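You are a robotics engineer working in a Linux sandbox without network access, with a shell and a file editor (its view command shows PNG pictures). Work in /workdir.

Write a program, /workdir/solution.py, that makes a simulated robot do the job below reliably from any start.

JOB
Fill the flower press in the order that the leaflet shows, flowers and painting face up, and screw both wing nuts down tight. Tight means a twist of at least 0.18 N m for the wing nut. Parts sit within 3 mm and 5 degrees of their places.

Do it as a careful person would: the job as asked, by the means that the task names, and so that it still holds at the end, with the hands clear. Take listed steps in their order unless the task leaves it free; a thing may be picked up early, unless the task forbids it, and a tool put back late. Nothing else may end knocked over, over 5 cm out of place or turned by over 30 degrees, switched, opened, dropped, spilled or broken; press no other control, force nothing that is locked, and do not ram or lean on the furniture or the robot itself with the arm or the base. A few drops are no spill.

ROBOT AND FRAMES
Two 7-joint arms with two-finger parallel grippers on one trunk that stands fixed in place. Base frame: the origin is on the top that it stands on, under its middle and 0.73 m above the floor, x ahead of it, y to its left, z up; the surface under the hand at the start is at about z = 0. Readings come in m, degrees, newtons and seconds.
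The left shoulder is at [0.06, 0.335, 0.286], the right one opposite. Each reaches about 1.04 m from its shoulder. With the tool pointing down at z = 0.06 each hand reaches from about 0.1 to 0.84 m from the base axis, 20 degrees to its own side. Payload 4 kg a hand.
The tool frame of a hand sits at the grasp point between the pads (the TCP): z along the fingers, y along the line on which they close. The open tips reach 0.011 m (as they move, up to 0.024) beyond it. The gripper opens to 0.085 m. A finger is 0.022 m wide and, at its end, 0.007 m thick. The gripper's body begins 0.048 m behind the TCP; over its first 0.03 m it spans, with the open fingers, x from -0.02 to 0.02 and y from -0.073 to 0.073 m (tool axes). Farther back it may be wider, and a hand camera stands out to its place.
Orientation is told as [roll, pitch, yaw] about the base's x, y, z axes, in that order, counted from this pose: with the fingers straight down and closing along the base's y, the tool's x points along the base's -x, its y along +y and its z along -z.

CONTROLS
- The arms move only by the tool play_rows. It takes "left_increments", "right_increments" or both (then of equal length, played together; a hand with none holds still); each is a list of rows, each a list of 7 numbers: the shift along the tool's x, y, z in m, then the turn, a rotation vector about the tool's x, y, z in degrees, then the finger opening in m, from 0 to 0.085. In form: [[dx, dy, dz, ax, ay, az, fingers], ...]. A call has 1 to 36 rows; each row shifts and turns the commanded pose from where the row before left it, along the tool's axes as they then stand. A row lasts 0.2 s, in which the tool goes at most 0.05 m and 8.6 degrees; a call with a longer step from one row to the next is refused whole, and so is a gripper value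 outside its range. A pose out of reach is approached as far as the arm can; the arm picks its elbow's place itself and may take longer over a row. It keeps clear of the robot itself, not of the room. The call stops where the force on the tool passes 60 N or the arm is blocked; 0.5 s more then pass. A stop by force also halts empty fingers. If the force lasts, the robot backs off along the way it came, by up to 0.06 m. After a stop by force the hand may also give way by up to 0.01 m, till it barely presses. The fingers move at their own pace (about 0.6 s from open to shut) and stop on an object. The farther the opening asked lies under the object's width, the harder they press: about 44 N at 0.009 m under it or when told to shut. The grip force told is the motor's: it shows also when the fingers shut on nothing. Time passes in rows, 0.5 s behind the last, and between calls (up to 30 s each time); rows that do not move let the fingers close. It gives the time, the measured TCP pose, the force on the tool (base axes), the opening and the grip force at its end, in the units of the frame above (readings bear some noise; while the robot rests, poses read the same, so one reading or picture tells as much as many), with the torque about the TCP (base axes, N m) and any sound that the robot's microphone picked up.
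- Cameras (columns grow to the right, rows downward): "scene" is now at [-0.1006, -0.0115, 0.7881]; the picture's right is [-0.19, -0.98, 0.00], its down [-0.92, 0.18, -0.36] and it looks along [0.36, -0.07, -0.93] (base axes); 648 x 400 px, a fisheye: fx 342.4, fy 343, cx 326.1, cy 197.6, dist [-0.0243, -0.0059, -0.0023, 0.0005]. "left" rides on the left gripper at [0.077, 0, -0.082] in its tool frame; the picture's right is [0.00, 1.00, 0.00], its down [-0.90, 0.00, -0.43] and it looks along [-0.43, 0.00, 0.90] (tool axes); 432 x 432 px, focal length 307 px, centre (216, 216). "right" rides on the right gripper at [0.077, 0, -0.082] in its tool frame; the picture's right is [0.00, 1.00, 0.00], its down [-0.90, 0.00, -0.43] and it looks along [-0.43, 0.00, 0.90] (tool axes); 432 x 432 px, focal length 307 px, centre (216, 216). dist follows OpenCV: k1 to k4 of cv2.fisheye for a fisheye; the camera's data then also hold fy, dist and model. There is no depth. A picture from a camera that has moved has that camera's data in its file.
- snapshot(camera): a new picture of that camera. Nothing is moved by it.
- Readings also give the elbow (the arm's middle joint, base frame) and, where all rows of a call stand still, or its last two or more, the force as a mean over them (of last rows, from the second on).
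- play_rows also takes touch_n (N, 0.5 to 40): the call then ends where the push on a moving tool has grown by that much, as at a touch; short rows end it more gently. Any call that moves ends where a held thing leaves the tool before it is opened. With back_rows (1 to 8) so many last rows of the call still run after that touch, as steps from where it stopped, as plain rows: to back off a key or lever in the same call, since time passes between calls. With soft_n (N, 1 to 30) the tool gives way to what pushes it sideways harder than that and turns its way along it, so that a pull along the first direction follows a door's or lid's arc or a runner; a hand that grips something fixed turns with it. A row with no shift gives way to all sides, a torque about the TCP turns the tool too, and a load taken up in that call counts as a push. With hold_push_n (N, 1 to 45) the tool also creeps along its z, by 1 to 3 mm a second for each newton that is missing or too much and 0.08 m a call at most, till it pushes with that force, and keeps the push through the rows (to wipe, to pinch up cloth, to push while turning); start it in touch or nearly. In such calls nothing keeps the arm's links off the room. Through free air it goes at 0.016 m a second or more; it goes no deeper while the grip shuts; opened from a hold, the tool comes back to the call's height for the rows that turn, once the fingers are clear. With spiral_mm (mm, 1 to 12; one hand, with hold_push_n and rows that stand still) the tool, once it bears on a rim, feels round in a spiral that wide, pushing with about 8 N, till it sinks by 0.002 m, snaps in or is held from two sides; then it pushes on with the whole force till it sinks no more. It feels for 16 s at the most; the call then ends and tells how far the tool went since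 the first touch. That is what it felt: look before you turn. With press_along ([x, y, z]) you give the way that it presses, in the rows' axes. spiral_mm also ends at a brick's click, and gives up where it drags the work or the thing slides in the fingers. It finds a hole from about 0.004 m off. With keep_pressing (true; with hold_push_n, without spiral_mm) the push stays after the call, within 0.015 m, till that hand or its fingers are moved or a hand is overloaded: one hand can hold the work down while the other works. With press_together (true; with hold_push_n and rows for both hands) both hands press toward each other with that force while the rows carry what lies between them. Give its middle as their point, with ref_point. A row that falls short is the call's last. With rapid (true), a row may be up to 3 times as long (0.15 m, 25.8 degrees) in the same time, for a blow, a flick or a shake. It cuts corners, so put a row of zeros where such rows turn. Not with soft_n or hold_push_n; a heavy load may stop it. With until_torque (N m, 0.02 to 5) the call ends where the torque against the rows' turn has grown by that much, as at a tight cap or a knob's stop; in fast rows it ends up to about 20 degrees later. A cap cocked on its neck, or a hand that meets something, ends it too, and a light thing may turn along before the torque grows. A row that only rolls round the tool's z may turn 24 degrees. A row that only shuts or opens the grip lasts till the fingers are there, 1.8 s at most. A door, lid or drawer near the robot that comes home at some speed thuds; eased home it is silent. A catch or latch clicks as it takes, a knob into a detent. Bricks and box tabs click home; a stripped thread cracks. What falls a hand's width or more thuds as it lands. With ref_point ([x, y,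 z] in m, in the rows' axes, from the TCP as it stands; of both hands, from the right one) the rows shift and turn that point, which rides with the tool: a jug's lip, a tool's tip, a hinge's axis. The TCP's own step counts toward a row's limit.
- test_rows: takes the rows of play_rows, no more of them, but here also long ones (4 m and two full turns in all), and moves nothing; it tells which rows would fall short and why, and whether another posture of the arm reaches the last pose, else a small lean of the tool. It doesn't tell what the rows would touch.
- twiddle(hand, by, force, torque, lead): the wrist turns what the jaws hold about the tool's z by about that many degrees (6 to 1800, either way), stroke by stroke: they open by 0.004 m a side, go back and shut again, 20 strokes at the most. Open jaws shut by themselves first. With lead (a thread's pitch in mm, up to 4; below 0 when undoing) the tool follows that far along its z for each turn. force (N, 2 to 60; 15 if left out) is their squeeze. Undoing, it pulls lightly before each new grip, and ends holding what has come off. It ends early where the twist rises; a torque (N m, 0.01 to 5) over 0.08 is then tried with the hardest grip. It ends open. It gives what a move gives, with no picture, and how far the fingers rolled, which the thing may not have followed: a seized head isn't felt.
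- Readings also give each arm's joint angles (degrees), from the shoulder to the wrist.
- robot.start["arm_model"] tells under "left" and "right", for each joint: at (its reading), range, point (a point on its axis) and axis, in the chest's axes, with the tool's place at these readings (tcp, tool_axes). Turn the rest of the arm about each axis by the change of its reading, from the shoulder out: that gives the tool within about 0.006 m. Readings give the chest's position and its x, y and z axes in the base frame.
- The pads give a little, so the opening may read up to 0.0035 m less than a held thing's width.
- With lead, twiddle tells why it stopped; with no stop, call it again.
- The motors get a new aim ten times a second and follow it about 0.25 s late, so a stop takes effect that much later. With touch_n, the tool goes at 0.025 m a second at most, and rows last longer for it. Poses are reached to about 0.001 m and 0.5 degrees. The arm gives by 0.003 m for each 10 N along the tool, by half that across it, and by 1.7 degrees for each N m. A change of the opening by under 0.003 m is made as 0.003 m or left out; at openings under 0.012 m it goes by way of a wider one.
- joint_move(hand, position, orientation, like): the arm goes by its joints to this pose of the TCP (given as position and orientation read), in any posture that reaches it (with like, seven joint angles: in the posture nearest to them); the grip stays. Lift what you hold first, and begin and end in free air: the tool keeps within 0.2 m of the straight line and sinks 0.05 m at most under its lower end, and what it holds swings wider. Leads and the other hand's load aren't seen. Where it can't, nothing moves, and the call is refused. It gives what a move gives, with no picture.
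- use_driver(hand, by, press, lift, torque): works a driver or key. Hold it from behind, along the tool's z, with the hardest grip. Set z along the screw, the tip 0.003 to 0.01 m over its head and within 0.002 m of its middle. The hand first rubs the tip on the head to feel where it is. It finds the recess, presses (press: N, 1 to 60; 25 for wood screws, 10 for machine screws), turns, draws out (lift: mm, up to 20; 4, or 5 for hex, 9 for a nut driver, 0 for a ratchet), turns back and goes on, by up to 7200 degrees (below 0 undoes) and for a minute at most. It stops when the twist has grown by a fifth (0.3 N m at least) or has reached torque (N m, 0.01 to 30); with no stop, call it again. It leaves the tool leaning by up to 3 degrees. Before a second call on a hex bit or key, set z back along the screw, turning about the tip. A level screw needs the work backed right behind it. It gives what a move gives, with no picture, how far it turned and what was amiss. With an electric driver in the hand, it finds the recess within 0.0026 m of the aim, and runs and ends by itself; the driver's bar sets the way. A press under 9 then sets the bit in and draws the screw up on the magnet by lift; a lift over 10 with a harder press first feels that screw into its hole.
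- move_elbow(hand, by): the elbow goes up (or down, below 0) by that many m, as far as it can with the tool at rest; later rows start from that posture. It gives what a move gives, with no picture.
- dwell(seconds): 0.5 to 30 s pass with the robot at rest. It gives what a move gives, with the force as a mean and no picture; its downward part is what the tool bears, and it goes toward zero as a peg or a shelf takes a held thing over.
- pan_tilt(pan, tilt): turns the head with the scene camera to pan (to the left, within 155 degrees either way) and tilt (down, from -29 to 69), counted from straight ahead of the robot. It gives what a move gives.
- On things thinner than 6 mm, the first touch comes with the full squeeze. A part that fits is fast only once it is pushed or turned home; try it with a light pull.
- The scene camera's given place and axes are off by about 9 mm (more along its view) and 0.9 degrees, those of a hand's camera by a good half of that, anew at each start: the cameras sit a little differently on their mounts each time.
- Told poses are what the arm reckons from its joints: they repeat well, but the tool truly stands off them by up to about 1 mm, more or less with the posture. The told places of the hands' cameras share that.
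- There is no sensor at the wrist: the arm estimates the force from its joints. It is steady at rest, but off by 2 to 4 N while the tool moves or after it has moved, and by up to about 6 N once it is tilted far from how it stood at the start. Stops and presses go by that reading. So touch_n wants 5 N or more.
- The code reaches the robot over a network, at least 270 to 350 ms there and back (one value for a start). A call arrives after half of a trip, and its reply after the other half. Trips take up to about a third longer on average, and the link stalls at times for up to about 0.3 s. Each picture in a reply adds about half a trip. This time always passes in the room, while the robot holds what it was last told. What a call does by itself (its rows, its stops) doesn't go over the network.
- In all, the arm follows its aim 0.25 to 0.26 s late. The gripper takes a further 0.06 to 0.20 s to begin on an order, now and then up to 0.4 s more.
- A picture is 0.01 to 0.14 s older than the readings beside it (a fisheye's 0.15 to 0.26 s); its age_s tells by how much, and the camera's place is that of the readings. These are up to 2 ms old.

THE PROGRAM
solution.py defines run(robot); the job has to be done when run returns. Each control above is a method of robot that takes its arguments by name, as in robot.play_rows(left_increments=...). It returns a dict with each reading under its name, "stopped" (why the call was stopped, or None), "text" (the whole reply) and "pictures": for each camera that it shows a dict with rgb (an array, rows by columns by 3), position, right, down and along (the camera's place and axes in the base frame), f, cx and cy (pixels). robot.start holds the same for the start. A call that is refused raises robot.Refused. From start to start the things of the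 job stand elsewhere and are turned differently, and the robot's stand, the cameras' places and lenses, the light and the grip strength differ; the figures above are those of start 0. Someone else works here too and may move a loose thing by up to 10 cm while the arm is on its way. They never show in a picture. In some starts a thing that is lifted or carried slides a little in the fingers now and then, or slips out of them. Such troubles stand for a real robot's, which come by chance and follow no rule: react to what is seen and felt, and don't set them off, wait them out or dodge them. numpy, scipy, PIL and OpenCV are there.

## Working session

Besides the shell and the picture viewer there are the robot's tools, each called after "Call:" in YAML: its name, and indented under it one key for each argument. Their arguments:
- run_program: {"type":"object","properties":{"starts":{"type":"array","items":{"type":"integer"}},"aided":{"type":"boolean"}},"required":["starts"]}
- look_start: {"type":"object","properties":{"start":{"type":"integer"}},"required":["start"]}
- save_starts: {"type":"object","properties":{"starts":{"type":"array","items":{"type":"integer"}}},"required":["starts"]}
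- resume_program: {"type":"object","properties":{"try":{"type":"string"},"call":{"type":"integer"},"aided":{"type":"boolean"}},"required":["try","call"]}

Start 0 reads:
time: 0.0
left_position: [0.4391, 0.1362, 0.2863]
left_orientation: [0.0, 0.0, 0.1]
left_force: [0.0, 0.0, 0.0]
left_moment: [0.0, 0.0, 0.0]
left_grip_width: 0.0853
left_finger_force: 0.0
left_joint angles: [-3.9, 23.2, -44.9, 88.5, 16.7, 75.3, 137.0]
left_elbow: [0.221, 0.3478, 0.6741]
right_position: [0.4187, -0.1917, 0.3463]
right_orientation: [0.1, 0.0, 0.0]
right_force: [0.0, 0.0, 0.0]
right_moment: [0.0, 0.0, 0.0]
right_grip_width: 0.0853
right_finger_force: 0.0
right_joint angles: [-15.7, 15.1, -47.9, 87.0, 11.2, 82.9, 147.4]
right_elbow: [0.1588, -0.3661, 0.6931]
chest position: [0.0, -0.0002, 0.2859]
chest axes: [[1.0, 0.0004, 0.0], [-0.0004, 1.0, 0.0], [0.0, 0.0, 1.0]]
head pan, tilt: [-10.9, 68.8]
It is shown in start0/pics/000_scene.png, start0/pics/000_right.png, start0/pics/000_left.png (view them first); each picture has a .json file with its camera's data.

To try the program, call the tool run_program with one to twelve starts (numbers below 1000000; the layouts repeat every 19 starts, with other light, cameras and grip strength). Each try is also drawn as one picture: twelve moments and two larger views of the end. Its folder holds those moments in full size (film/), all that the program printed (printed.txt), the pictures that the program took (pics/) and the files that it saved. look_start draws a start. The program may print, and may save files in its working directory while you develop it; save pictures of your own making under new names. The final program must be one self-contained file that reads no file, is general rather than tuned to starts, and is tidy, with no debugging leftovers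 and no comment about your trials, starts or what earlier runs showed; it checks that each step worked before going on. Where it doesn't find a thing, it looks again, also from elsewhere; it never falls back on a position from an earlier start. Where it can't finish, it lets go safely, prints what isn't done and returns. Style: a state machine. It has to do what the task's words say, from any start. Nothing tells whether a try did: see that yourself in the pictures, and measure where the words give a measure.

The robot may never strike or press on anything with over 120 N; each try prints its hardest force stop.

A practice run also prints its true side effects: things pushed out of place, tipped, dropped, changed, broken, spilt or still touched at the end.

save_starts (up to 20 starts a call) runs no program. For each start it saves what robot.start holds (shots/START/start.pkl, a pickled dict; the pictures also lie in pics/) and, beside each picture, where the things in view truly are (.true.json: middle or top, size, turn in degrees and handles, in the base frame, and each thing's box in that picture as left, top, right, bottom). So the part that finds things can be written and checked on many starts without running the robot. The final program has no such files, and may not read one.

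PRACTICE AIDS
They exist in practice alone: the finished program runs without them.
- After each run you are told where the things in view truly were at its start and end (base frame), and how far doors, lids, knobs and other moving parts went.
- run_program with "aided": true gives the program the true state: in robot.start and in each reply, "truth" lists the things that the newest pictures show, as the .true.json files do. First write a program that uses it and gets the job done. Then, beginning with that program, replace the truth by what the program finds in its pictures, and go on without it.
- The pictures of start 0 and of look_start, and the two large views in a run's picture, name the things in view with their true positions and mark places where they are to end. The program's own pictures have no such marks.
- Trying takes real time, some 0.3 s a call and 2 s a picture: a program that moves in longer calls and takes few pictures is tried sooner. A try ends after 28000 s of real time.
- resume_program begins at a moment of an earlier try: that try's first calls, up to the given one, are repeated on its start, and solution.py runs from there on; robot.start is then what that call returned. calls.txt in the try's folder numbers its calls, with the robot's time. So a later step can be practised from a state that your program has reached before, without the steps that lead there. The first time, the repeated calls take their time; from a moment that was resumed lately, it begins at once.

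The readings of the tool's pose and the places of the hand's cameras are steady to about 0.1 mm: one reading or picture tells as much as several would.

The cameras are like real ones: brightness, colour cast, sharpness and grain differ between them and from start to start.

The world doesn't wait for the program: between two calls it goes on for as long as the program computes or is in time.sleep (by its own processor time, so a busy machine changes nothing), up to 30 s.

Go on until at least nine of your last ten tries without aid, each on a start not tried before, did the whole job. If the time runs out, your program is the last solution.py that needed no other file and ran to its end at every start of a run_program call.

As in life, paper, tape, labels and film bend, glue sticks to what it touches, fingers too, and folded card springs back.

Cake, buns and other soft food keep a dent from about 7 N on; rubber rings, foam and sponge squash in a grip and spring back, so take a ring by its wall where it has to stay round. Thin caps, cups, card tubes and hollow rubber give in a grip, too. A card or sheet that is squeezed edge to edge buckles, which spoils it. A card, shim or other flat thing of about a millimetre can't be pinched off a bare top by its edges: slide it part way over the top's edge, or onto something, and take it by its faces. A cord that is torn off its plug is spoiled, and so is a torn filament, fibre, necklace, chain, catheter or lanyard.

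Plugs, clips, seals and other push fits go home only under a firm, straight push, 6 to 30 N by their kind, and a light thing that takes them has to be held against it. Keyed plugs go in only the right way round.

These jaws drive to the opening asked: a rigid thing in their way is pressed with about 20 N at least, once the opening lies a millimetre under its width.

```bash
cd /workdir; ls -laR . | head -50; cat start0/pics/*.json; python3 -c "import cv2, scipy, numpy; print(cv2.__version__, scipy.__version__, numpy.__version__)"; nproc; free -g
```

```text
.:
total 16
drwxr-xr-x  4 agent agent 4096 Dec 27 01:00 .
drwxr-xr-x 22 root  root  4096 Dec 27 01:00 ..
drwxr-xr-x  2 agent agent 4096 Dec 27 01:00 pics
drwxr-xr-x  3 agent agent 4096 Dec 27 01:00 start0

./pics:
total 8
drwxr-xr-x 2 agent agent 4096 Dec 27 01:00 .
drwxr-xr-x 4 agent agent 4096 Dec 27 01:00 ..

./start0:
total 12
drwxr-xr-x 3 agent agent 4096 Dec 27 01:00 .
drwxr-xr-x 4 agent agent 4096 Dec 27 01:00 ..
drwxr-xr-x 2 agent agent 4096 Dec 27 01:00 pics

./start0/pics:
total 840
drwxr-xr-x 2 agent agent   4096 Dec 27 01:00 .
drwxr-xr-x 3 agent agent   4096 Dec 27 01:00 ..
-rw-r--r-- 1 agent agent    195 Jan  1  1970 000_left.json
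-rw-r--r-- 1 agent agent 234547 Jan  1  1970 000_left.png
-rw-r--r-- 1 agent agent    196 Jan  1  1970 000_right.json
-rw-r--r-- 1 agent agent 249638 Jan  1  1970 000_right.png
-rw-r--r-- 1 agent agent    276 Jan  1  1970 000_scene.json
-rw-r--r-- 1 agent agent 350760 Jan  1  1970 000_scene.png
{"position": [0.362, 0.1358, 0.3676], "right": [-0.0021, 1.0, -0.002], "down": [0.9029, 0.0028, 0.4297], "along": [0.4297, -0.0009, -0.9029], "f": 307.4, "cx": 216.0, "cy": 216.0, "age_s": 0.026}{"position": [0.3422, -0.1918, 0.4281], "right": [0.0001, 1.0, -0.001], "down": [0.9027, 0.0004, 0.4302], "along": [0.4302, -0.0009, -0.9027], "f": 307.4, "cx": 216.0, "cy": 216.0, "age_s": 0.016}{"position": [-0.1006, -0.0115, 0.7881], "right": [-0.189, -0.982, 0.0], "down": [-0.9152, 0.1762, -0.3624], "along": [0.3558, -0.0685, -0.932], "f": 342.4, "cx": 326.1, "cy": 197.6, "fy": 343.0, "dist": [-0.0243, -0.0059, -0.0023, 0.0005], "model": "fisheye", "age_s": 0.204}4.12.0 1.16.1 2.3.5
2
               total        used        free      shared  buff/cache   available
Mem:               3           0           3           0           0           3
Swap:              0           0           0
```

View /workdir/start0/pics/000_scene.png

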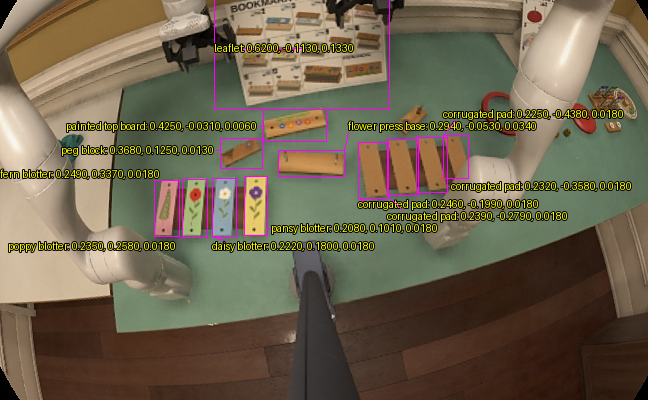

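View /workdir/start0/pics/000_right.png

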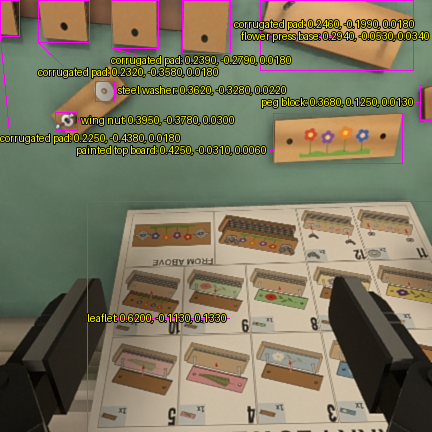

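View /workdir/start0/pics/000_left.png

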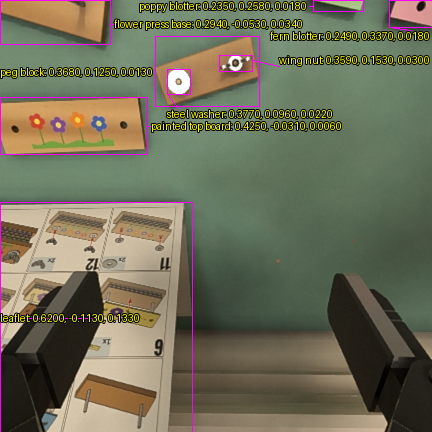

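Call:
save_starts:
  starts: [0,1,2,3,4,5,6,7,8,9,10,11,12,13,14,15,16,17,18]

```text
shots/0: start.pkl, pics/000_scene.true.json, pics/000_right.true.json, pics/000_left.true.json
shots/1: start.pkl, pics/000_scene.true.json, pics/000_right.true.json, pics/000_left.true.json
shots/2: start.pkl, pics/000_scene.true.json, pics/000_right.true.json, pics/000_left.true.json
shots/3: start.pkl, pics/000_scene.true.json, pics/000_right.true.json, pics/000_left.true.json
shots/4: start.pkl, pics/000_scene.true.json, pics/000_right.true.json, pics/000_left.true.json
shots/5: start.pkl, pics/000_scene.true.json, pics/000_right.true.json, pics/000_left.true.json
shots/6: start.pkl, pics/000_scene.true.json, pics/000_right.true.json, pics/000_left.true.json
shots/7: start.pkl, pics/000_scene.true.json, pics/000_right.true.json, pics/000_left.true.json
shots/8: start.pkl, pics/000_scene.true.json, pics/000_right.true.json, pics/000_left.true.json
shots/9: start.pkl, pics/000_scene.true.json, pics/000_right.true.json, pics/000_left.true.json
shots/10: start.pkl, pics/000_scene.true.json, pics/000_right.true.json, pics/000_left.true.json
shots/11: start.pkl, pics/000_scene.true.json, pics/000_right.true.json, pics/000_left.true.json
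shots/12: start.pkl, pics/000_scene.true.json, pics/000_right.true.json, pics/000_left.true.json
shots/13: start.pkl, pics/000_scene.true.json, pics/000_right.true.json, pics/000_left.true.json
shots/14: start.pkl, pics/000_scene.true.json, pics/000_right.true.json, pics/000_left.true.json
shots/15: start.pkl, pics/000_scene.true.json, pics/000_right.true.json, pics/000_left.true.json
shots/16: start.pkl, pics/000_scene.true.json, pics/000_right.true.json, pics/000_left.true.json
shots/17: start.pkl, pics/000_scene.true.json, pics/000_right.true.json, pics/000_left.true.json
shots/18: start.pkl, pics/000_scene.true.json, pics/000_right.true.json, pics/000_left.true.json
```

```bash
cd /workdir; ls -R shots/0; python3 -c "
import json
for c in ['scene','right','left']:
    d=json.load(open('shots/0/pics/000_%s.true.json'%c))
    print(c)
    if isinstance(d,list):
        for t in d: print(t)
    else: print(d)
"; python3 -c "
import pickle
d=pickle.load(open('/workdir/shots/0/start.pkl','rb'))
for k,v in d.items():
    if k=='pictures':
        for c,p in v.items(): print(c,{a:(b if a!='rgb' else b.shape) for a,b in p.items()})
    else: print(k,repr(v))
"
```

```text
shots/0:
pics
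start.pkl

shots/0/pics:
000_left.json
000_left.png
000_left.true.json
000_right.json
000_right.png
000_right.true.json
000_scene.json
000_scene.png
000_scene.true.json
scene
{'time_s': 0.0, 'things': [{'name': 'flower press base', 'centre': [0.294, -0.053, 0.034], 'size': [0.164, 0.056, 0.067], 'yaw': 75.0, 'tilt': 0, 'foot_top_z': [0.0, 0.067], 'box': [278, 150, 344, 176]}, {'name': 'daisy blotter', 'centre': [0.222, 0.18, 0.018], 'size': [0.15, 0.05, 0.003], 'yaw': -10.0, 'tilt': 0, 'foot_top_z': [0.016, 0.019], 'box': [212, 178, 236, 236]}, {'name': 'corrugated pad', 'centre': [0.246, -0.199, 0.018], 'size': [0.15, 0.05, 0.004], 'yaw': -5.0, 'tilt': 0, 'foot_top_z': [0.016, 0.02], 'box': [358, 142, 388, 198]}, {'name': 'fern blotter', 'centre': [0.249, 0.337, 0.018], 'size': [0.15, 0.05, 0.003], 'yaw': -10.0, 'tilt': 0, 'foot_top_z': [0.016, 0.019], 'box': [154, 180, 179, 236]}, {'name': 'corrugated pad', 'centre': [0.239, -0.279, 0.018], 'size': [0.15, 0.05, 0.004], 'yaw': -5.0, 'tilt': 0, 'foot_top_z': [0.016, 0.02], 'box': [387, 139, 418, 195]}, {'name': 'pansy blotter', 'centre': [0.208, 0.101, 0.018], 'size': [0.15, 0.05, 0.003], 'yaw': -10.0, 'tilt': 0, 'foot_top_z': [0.016, 0.019], 'box': [244, 176, 267, 235]}, {'name': 'corrugated pad', 'centre': [0.232, -0.358, 0.018], 'size': [0.15, 0.05, 0.004], 'yaw': -5.0, 'tilt': 0, 'foot_top_z': [0.016, 0.02], 'box': [416, 137, 447, 192]}, {'name': 'poppy blotter', 'centre': [0.235, 0.258, 0.018], 'size': [0.15, 0.05, 0.003], 'yaw': -10.0, 'tilt': 0, 'foot_top_z': [0.016, 0.019], 'box': [182, 179, 207, 237]}, {'name': 'corrugated pad', 'centre': [0.225, -0.438, 0.018], 'size': [0.15, 0.05, 0.004], 'yaw': -5.0, 'tilt': 0, 'foot_top_z': [0.016, 0.02], 'box': [443, 135, 468, 178]}, {'name': 'painted top board', 'centre':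 [0.425, -0.031, 0.006], 'size': [0.164, 0.056, 0.011], 'yaw': 93.0, 'tilt': 0, 'foot_top_z': [0.0, 0.011], 'box': [263, 109, 326, 141]}, {'name': 'steel washer', 'centre': [0.377, 0.096, 0.022], 'size': [0.023, 0.023, 0.002], 'yaw': 107.0, 'tilt': 0, 'foot_top_z': [0.021, 0.023]}, {'name': 'steel washer', 'centre': [0.362, -0.328, 0.022], 'size': [0.023, 0.023, 0.002], 'yaw': 124.0, 'tilt': 0, 'foot_top_z': [0.021, 0.023]}, {'name': 'wing nut', 'centre': [0.359, 0.153, 0.03], 'size': [0.033, 0.014, 0.018], 'yaw': 107.0, 'tilt': 0, 'foot_top_z': [0.021, 0.039]}, {'name': 'wing nut', 'centre': [0.395, -0.378, 0.03], 'size': [0.033, 0.014, 0.018], 'yaw': 124.0, 'tilt': 0, 'foot_top_z': [0.021, 0.039]}, {'name': 'peg block', 'centre': [0.368, 0.125, 0.013], 'size': [0.104, 0.04, 0.025], 'yaw': -73.0, 'tilt': 0, 'foot_top_z': [0.0, 0.025], 'box': [220, 138, 262, 168]}, {'name': 'leaflet', 'centre': [0.62, -0.113, 0.133], 'size': [0.42, 0.193, 0.265], 'yaw': -88.0, 'tilt': 0, 'foot_top_z': [0.0, 0.265], 'box': [214, -11, 389, 109]}]}
right
{'time_s': 0.0, 'things': [{'name': 'flower press base', 'centre': [0.294, -0.053, 0.034], 'size': [0.164, 0.056, 0.067], 'yaw': 75.0, 'tilt': 0, 'foot_top_z': [0.0, 0.067], 'box': [260, 0, 413, 70]}, {'name': 'daisy blotter', 'centre': [0.222, 0.18, 0.018], 'size': [0.15, 0.05, 0.003], 'yaw': -10.0, 'tilt': 0, 'foot_top_z': [0.016, 0.019]}, {'name': 'corrugated pad', 'centre': [0.246, -0.199, 0.018], 'size': [0.15, 0.05, 0.004], 'yaw': -5.0, 'tilt': 0, 'foot_top_z': [0.016, 0.02], 'box': [182, 0, 230, 53]}, {'name': 'fern blotter', 'centre': [0.249, 0.337, 0.018], 'size': [0.15, 0.05, 0.003], 'yaw': -10.0, 'tilt': 0, 'foot_top_z': [0.016, 0.019]}, {'name': 'corrugated pad', 'centre': [0.239, -0.279, 0.018], 'size': [0.15, 0.05, 0.004], 'yaw':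 -5.0, 'tilt': 0, 'foot_top_z': [0.016, 0.02], 'box': [111, 0, 158, 48]}, {'name': 'pansy blotter', 'centre': [0.208, 0.101, 0.018], 'size': [0.15, 0.05, 0.003], 'yaw': -10.0, 'tilt': 0, 'foot_top_z': [0.016, 0.019]}, {'name': 'corrugated pad', 'centre': [0.232, -0.358, 0.018], 'size': [0.15, 0.05, 0.004], 'yaw': -5.0, 'tilt': 0, 'foot_top_z': [0.016, 0.02], 'box': [38, 0, 89, 42]}, {'name': 'poppy blotter', 'centre': [0.235, 0.258, 0.018], 'size': [0.15, 0.05, 0.003], 'yaw': -10.0, 'tilt': 0, 'foot_top_z': [0.016, 0.019]}, {'name': 'corrugated pad', 'centre': [0.225, -0.438, 0.018], 'size': [0.15, 0.05, 0.004], 'yaw': -5.0, 'tilt': 0, 'foot_top_z': [0.016, 0.02], 'box': [0, 0, 19, 36]}, {'name': 'painted top board', 'centre': [0.425, -0.031, 0.006], 'size': [0.164, 0.056, 0.011], 'yaw': 93.0, 'tilt': 0, 'foot_top_z': [0.0, 0.011], 'box': [273, 113, 402, 163]}, {'name': 'steel washer', 'centre': [0.377, 0.096, 0.022], 'size': [0.023, 0.023, 0.002], 'yaw': 107.0, 'tilt': 0, 'foot_top_z': [0.021, 0.023]}, {'name': 'steel washer', 'centre': [0.362, -0.328, 0.022], 'size': [0.023, 0.023, 0.002], 'yaw': 124.0, 'tilt': 0, 'foot_top_z': [0.021, 0.023], 'box': [95, 81, 114, 101]}, {'name': 'wing nut', 'centre': [0.359, 0.153, 0.03], 'size': [0.033, 0.014, 0.018], 'yaw': 107.0, 'tilt': 0, 'foot_top_z': [0.021, 0.039]}, {'name': 'wing nut', 'centre': [0.395, -0.378, 0.03], 'size': [0.033, 0.014, 0.018], 'yaw': 124.0, 'tilt': 0, 'foot_top_z': [0.021, 0.039], 'box': [55, 112, 77, 130]}, {'name': 'peg block', 'centre': [0.368, 0.125, 0.013], 'size': [0.104, 0.04, 0.025], 'yaw': -73.0, 'tilt': 0, 'foot_top_z': [0.0, 0.025], 'box': [420, 85, 432, 120]}, {'name': 'leaflet', 'centre': [0.62, -0.113, 0.133], 'size': [0.42, 0.193, 0.265], 'yaw': -88.0, 'tilt': 0, 'foot_top_z': [0.0, 0.265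], 'box': [87, 201, 432, 432]}]}
left
{'time_s': 0.0, 'things': [{'name': 'flower press base', 'centre': [0.294, -0.053, 0.034], 'size': [0.164, 0.056, 0.067], 'yaw': 75.0, 'tilt': 0, 'foot_top_z': [0.0, 0.067], 'box': [0, 0, 110, 44]}, {'name': 'daisy blotter', 'centre': [0.222, 0.18, 0.018], 'size': [0.15, 0.05, 0.003], 'yaw': -10.0, 'tilt': 0, 'foot_top_z': [0.016, 0.019]}, {'name': 'corrugated pad', 'centre': [0.246, -0.199, 0.018], 'size': [0.15, 0.05, 0.004], 'yaw': -5.0, 'tilt': 0, 'foot_top_z': [0.016, 0.02]}, {'name': 'fern blotter', 'centre': [0.249, 0.337, 0.018], 'size': [0.15, 0.05, 0.003], 'yaw': -10.0, 'tilt': 0, 'foot_top_z': [0.016, 0.019], 'box': [389, 0, 432, 27]}, {'name': 'corrugated pad', 'centre': [0.239, -0.279, 0.018], 'size': [0.15, 0.05, 0.004], 'yaw': -5.0, 'tilt': 0, 'foot_top_z': [0.016, 0.02]}, {'name': 'pansy blotter', 'centre': [0.208, 0.101, 0.018], 'size': [0.15, 0.05, 0.003], 'yaw': -10.0, 'tilt': 0, 'foot_top_z': [0.016, 0.019]}, {'name': 'corrugated pad', 'centre': [0.232, -0.358, 0.018], 'size': [0.15, 0.05, 0.004], 'yaw': -5.0, 'tilt': 0, 'foot_top_z': [0.016, 0.02]}, {'name': 'poppy blotter', 'centre': [0.235, 0.258, 0.018], 'size': [0.15, 0.05, 0.003], 'yaw': -10.0, 'tilt': 0, 'foot_top_z': [0.016, 0.019], 'box': [313, 0, 363, 11]}, {'name': 'corrugated pad', 'centre': [0.225, -0.438, 0.018], 'size': [0.15, 0.05, 0.004], 'yaw': -5.0, 'tilt': 0, 'foot_top_z': [0.016, 0.02]}, {'name': 'painted top board', 'centre': [0.425, -0.031, 0.006], 'size': [0.164, 0.056, 0.011], 'yaw': 93.0, 'tilt': 0, 'foot_top_z': [0.0, 0.011], 'box': [0, 97, 147, 154]}, {'name': 'steel washer', 'centre': [0.377, 0.096, 0.022], 'size': [0.023, 0.023, 0.002], 'yaw': 107.0, 'tilt': 0, 'foot_top_z': [0.021, 0.023], 'box': [167, 69, 190, 94]}, {'name': 'steel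 washer', 'centre': [0.362, -0.328, 0.022], 'size': [0.023, 0.023, 0.002], 'yaw': 124.0, 'tilt': 0, 'foot_top_z': [0.021, 0.023]}, {'name': 'wing nut', 'centre': [0.359, 0.153, 0.03], 'size': [0.033, 0.014, 0.018], 'yaw': 107.0, 'tilt': 0, 'foot_top_z': [0.021, 0.039], 'box': [219, 55, 252, 71]}, {'name': 'wing nut', 'centre': [0.395, -0.378, 0.03], 'size': [0.033, 0.014, 0.018], 'yaw': 124.0, 'tilt': 0, 'foot_top_z': [0.021, 0.039]}, {'name': 'peg block', 'centre': [0.368, 0.125, 0.013], 'size': [0.104, 0.04, 0.025], 'yaw': -73.0, 'tilt': 0, 'foot_top_z': [0.0, 0.025], 'box': [155, 36, 259, 106]}, {'name': 'leaflet', 'centre': [0.62, -0.113, 0.133], 'size': [0.42, 0.193, 0.265], 'yaw': -88.0, 'tilt': 0, 'foot_top_z': [0.0, 0.265], 'box': [0, 202, 192, 432]}]}
stopped None
text 'time: 0.0\nleft_position: [0.4391, 0.1362, 0.2863]\nleft_orientation: [0.0, 0.0, 0.1]\nleft_force: [0.0, 0.0, 0.0]\nleft_moment: [0.0, 0.0, 0.0]\nleft_grip_width: 0.0853\nleft_finger_force: 0.0\nleft_joint angles: [-3.9, 23.2, -44.9, 88.5, 16.7, 75.3, 137.0]\nleft_elbow: [0.221, 0.3478, 0.6741]\nright_position: [0.4187, -0.1917, 0.3463]\nright_orientation: [0.1, 0.0, 0.0]\nright_force: [0.0, 0.0, 0.0]\nright_moment: [0.0, 0.0, 0.0]\nright_grip_width: 0.0853\nright_finger_force: 0.0\nright_joint angles: [-15.7, 15.1, -47.9, 87.0, 11.2, 82.9, 147.4]\nright_elbow: [0.1588, -0.3661, 0.6931]\nchest position: [0.0, -0.0002, 0.2859]\nchest axes: [[1.0, 0.0004, 0.0], [-0.0004, 1.0, 0.0], [0.0, 0.0, 1.0]]\nhead pan, tilt: [-10.9, 68.8]'
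time 0.0
left_position [0.4391, 0.1362, 0.2863]
left_orientation [0.0, 0.0, 0.1]
left_force [0.0, 0.0, 0.0]
left_moment [0.0, 0.0, 0.0]
left_grip_width 0.0853
left_finger_force 0.0
left_joint angles [-3.9, 23.2, -44.9, 88.5, 16.7, 75.3, 137.0]
left_elbow [0.221, 0.3478, 0.6741]
right_position [0.4187, -0.1917, 0.3463]
right_orientation [0.1, 0.0, 0.0]
right_force [0.0, 0.0, 0.0]
right_moment [0.0, 0.0, 0.0]
right_grip_width 0.0853
right_finger_force 0.0
right_joint angles [-15.7, 15.1, -47.9, 87.0, 11.2, 82.9, 147.4]
right_elbow [0.1588, -0.3661, 0.6931]
chest position [0.0, -0.0002, 0.2859]
chest axes [[1.0, 0.0004, 0.0], [-0.0004, 1.0, 0.0], [0.0, 0.0, 1.0]]
head pan, tilt [-10.9, 68.8]
scene {'position': array([-0.1006, -0.0115,  0.7881]), 'right': array([-0.189, -0.982,  0.   ]), 'down': array([-0.9152,  0.1762, -0.3624]), 'along': array([ 0.3558, -0.0685, -0.932 ]), 'f': 342.4, 'cx': 326.1, 'cy': 197.6, 'fy': 343.0, 'dist': array([-0.0243, -0.0059, -0.0023,  0.0005]), 'model': 'fisheye', 'age_s': 0.204, 'rgb': (400, 648, 3)}
right {'position': array([ 0.3422, -0.1918,  0.4281]), 'right': array([ 1.e-04,  1.e+00, -1.e-03]), 'down': array([9.027e-01, 4.000e-04, 4.302e-01]), 'along': array([ 4.302e-01, -9.000e-04, -9.027e-01]), 'f': 307.4, 'cx': 216.0, 'cy': 216.0, 'age_s': 0.016, 'rgb': (432, 432, 3)}
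left {'position': array([0.362 , 0.1358, 0.3676]), 'right': array([-0.0021,  1.    , -0.002 ]), 'down': array([0.9029, 0.0028, 0.4297]), 'along': array([ 4.297e-01, -9.000e-04, -9.029e-01]), 'f': 307.4, 'cx': 216.0, 'cy': 216.0, 'age_s': 0.026, 'rgb': (432, 432, 3)}
arm_model {'left': {'at': [-3.9, 23.24, -44.92, 88.47, 16.72, 75.26, 136.98], 'range': [[-175.0, 175.0], [-126.0, 126.0], [-175.0, 175.0], [2.0, 145.0], [-175.0, 175.0], [-117.0, 117.0], [-175.0, 175.0]], 'point': [[0.06, 0.33, -0.1283], [0.0596, 0.3354, 0.0], [0.142, 0.3474, 0.1933], [0.221, 0.3482, 0.3884], [0.3647, 0.206, 0.3371], [0.4395, 0.1361, 0.3101], [0.4393, 0.1359, 0.1427]], 'axis': [[0.0, 0.0, -1.0], [-0.068, 0.9977, 0.0], [0.3937, 0.0268, 0.9188], [0.5991, 0.7506, -0.2787], [0.7074, -0.6593, -0.2548], [0.6817, 0.7316, -0.0004], [-0.0006, 0.0, -1.0]], 'slides': [False, False, False, False, False, False, False], 'tcp': [0.4392, 0.1359, 0.0006], 'tool_axes': [[-1.0, -0.0008, 0.0006], [-0.0008, 1.0, 0.0], [-0.0006, 0.0, -1.0]]}, 'right': {'at': [-15.72, 15.09, -47.87, 86.95, 11.18, 82.89, 147.39], 'range': [[-175.0, 175.0], [-126.0, 126.0], [-175.0, 175.0], [2.0, 145.0], [-175.0, 175.0], [-117.0, 117.0], [-175.0, 175.0]], 'point': [[0.06, -0.33, -0.1283], [0.0585, -0.3352, 0.0], [0.1096, -0.3562, 0.2032], [0.1591, -0.3656, 0.4075], [0.3302, -0.249, 0.3831], [0.4187, -0.1923, 0.37], [0.4186, -0.192, 0.2026]], 'axis': [[0.0, 0.0, 1.0], [0.2709, 0.9626, 0.0], [-0.2507, 0.0705, -0.9655], [-0.5076, 0.8397, 0.1931], [-0.8365, -0.5339, 0.1231], [-0.538, 0.843, 0.0007], [-0.0002, -0.0009, 1.0]], 'slides': [False, False, False, False, False, False, False], 'tcp': [0.4186, -0.1919, 0.0605], 'tool_axes': [[-1.0, 0.0011, -0.0002], [0.0011, 1.0, 0.0009], [0.0002, 0.0009, -1.0]]}}
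```

```bash
cd /workdir; mkdir -p v; python3 -c "
from PIL import Image
for k,grp in enumerate([range(0,6),range(6,12),range(12,18)]):
    im=Image.new('RGB',(648*2,400*3))
    for j,s in enumerate(grp):
        im.paste(Image.open(f'shots/{s}/pics/000_scene.png'),((j%2)*648,(j//2)*400))
    im.save(f'v/sc{k}.png')
a=Image.open('shots/0/pics/000_scene.png').crop((130,0,520,260)).resize((1560,1040),Image.LANCZOS);a.save('v/s0.png')
a=Image.open('shots/0/pics/000_right.png').rotate(180).resize((1296,1296),Image.LANCZOS);a.save('v/r0.png')
"
```

```text
(no output)
```

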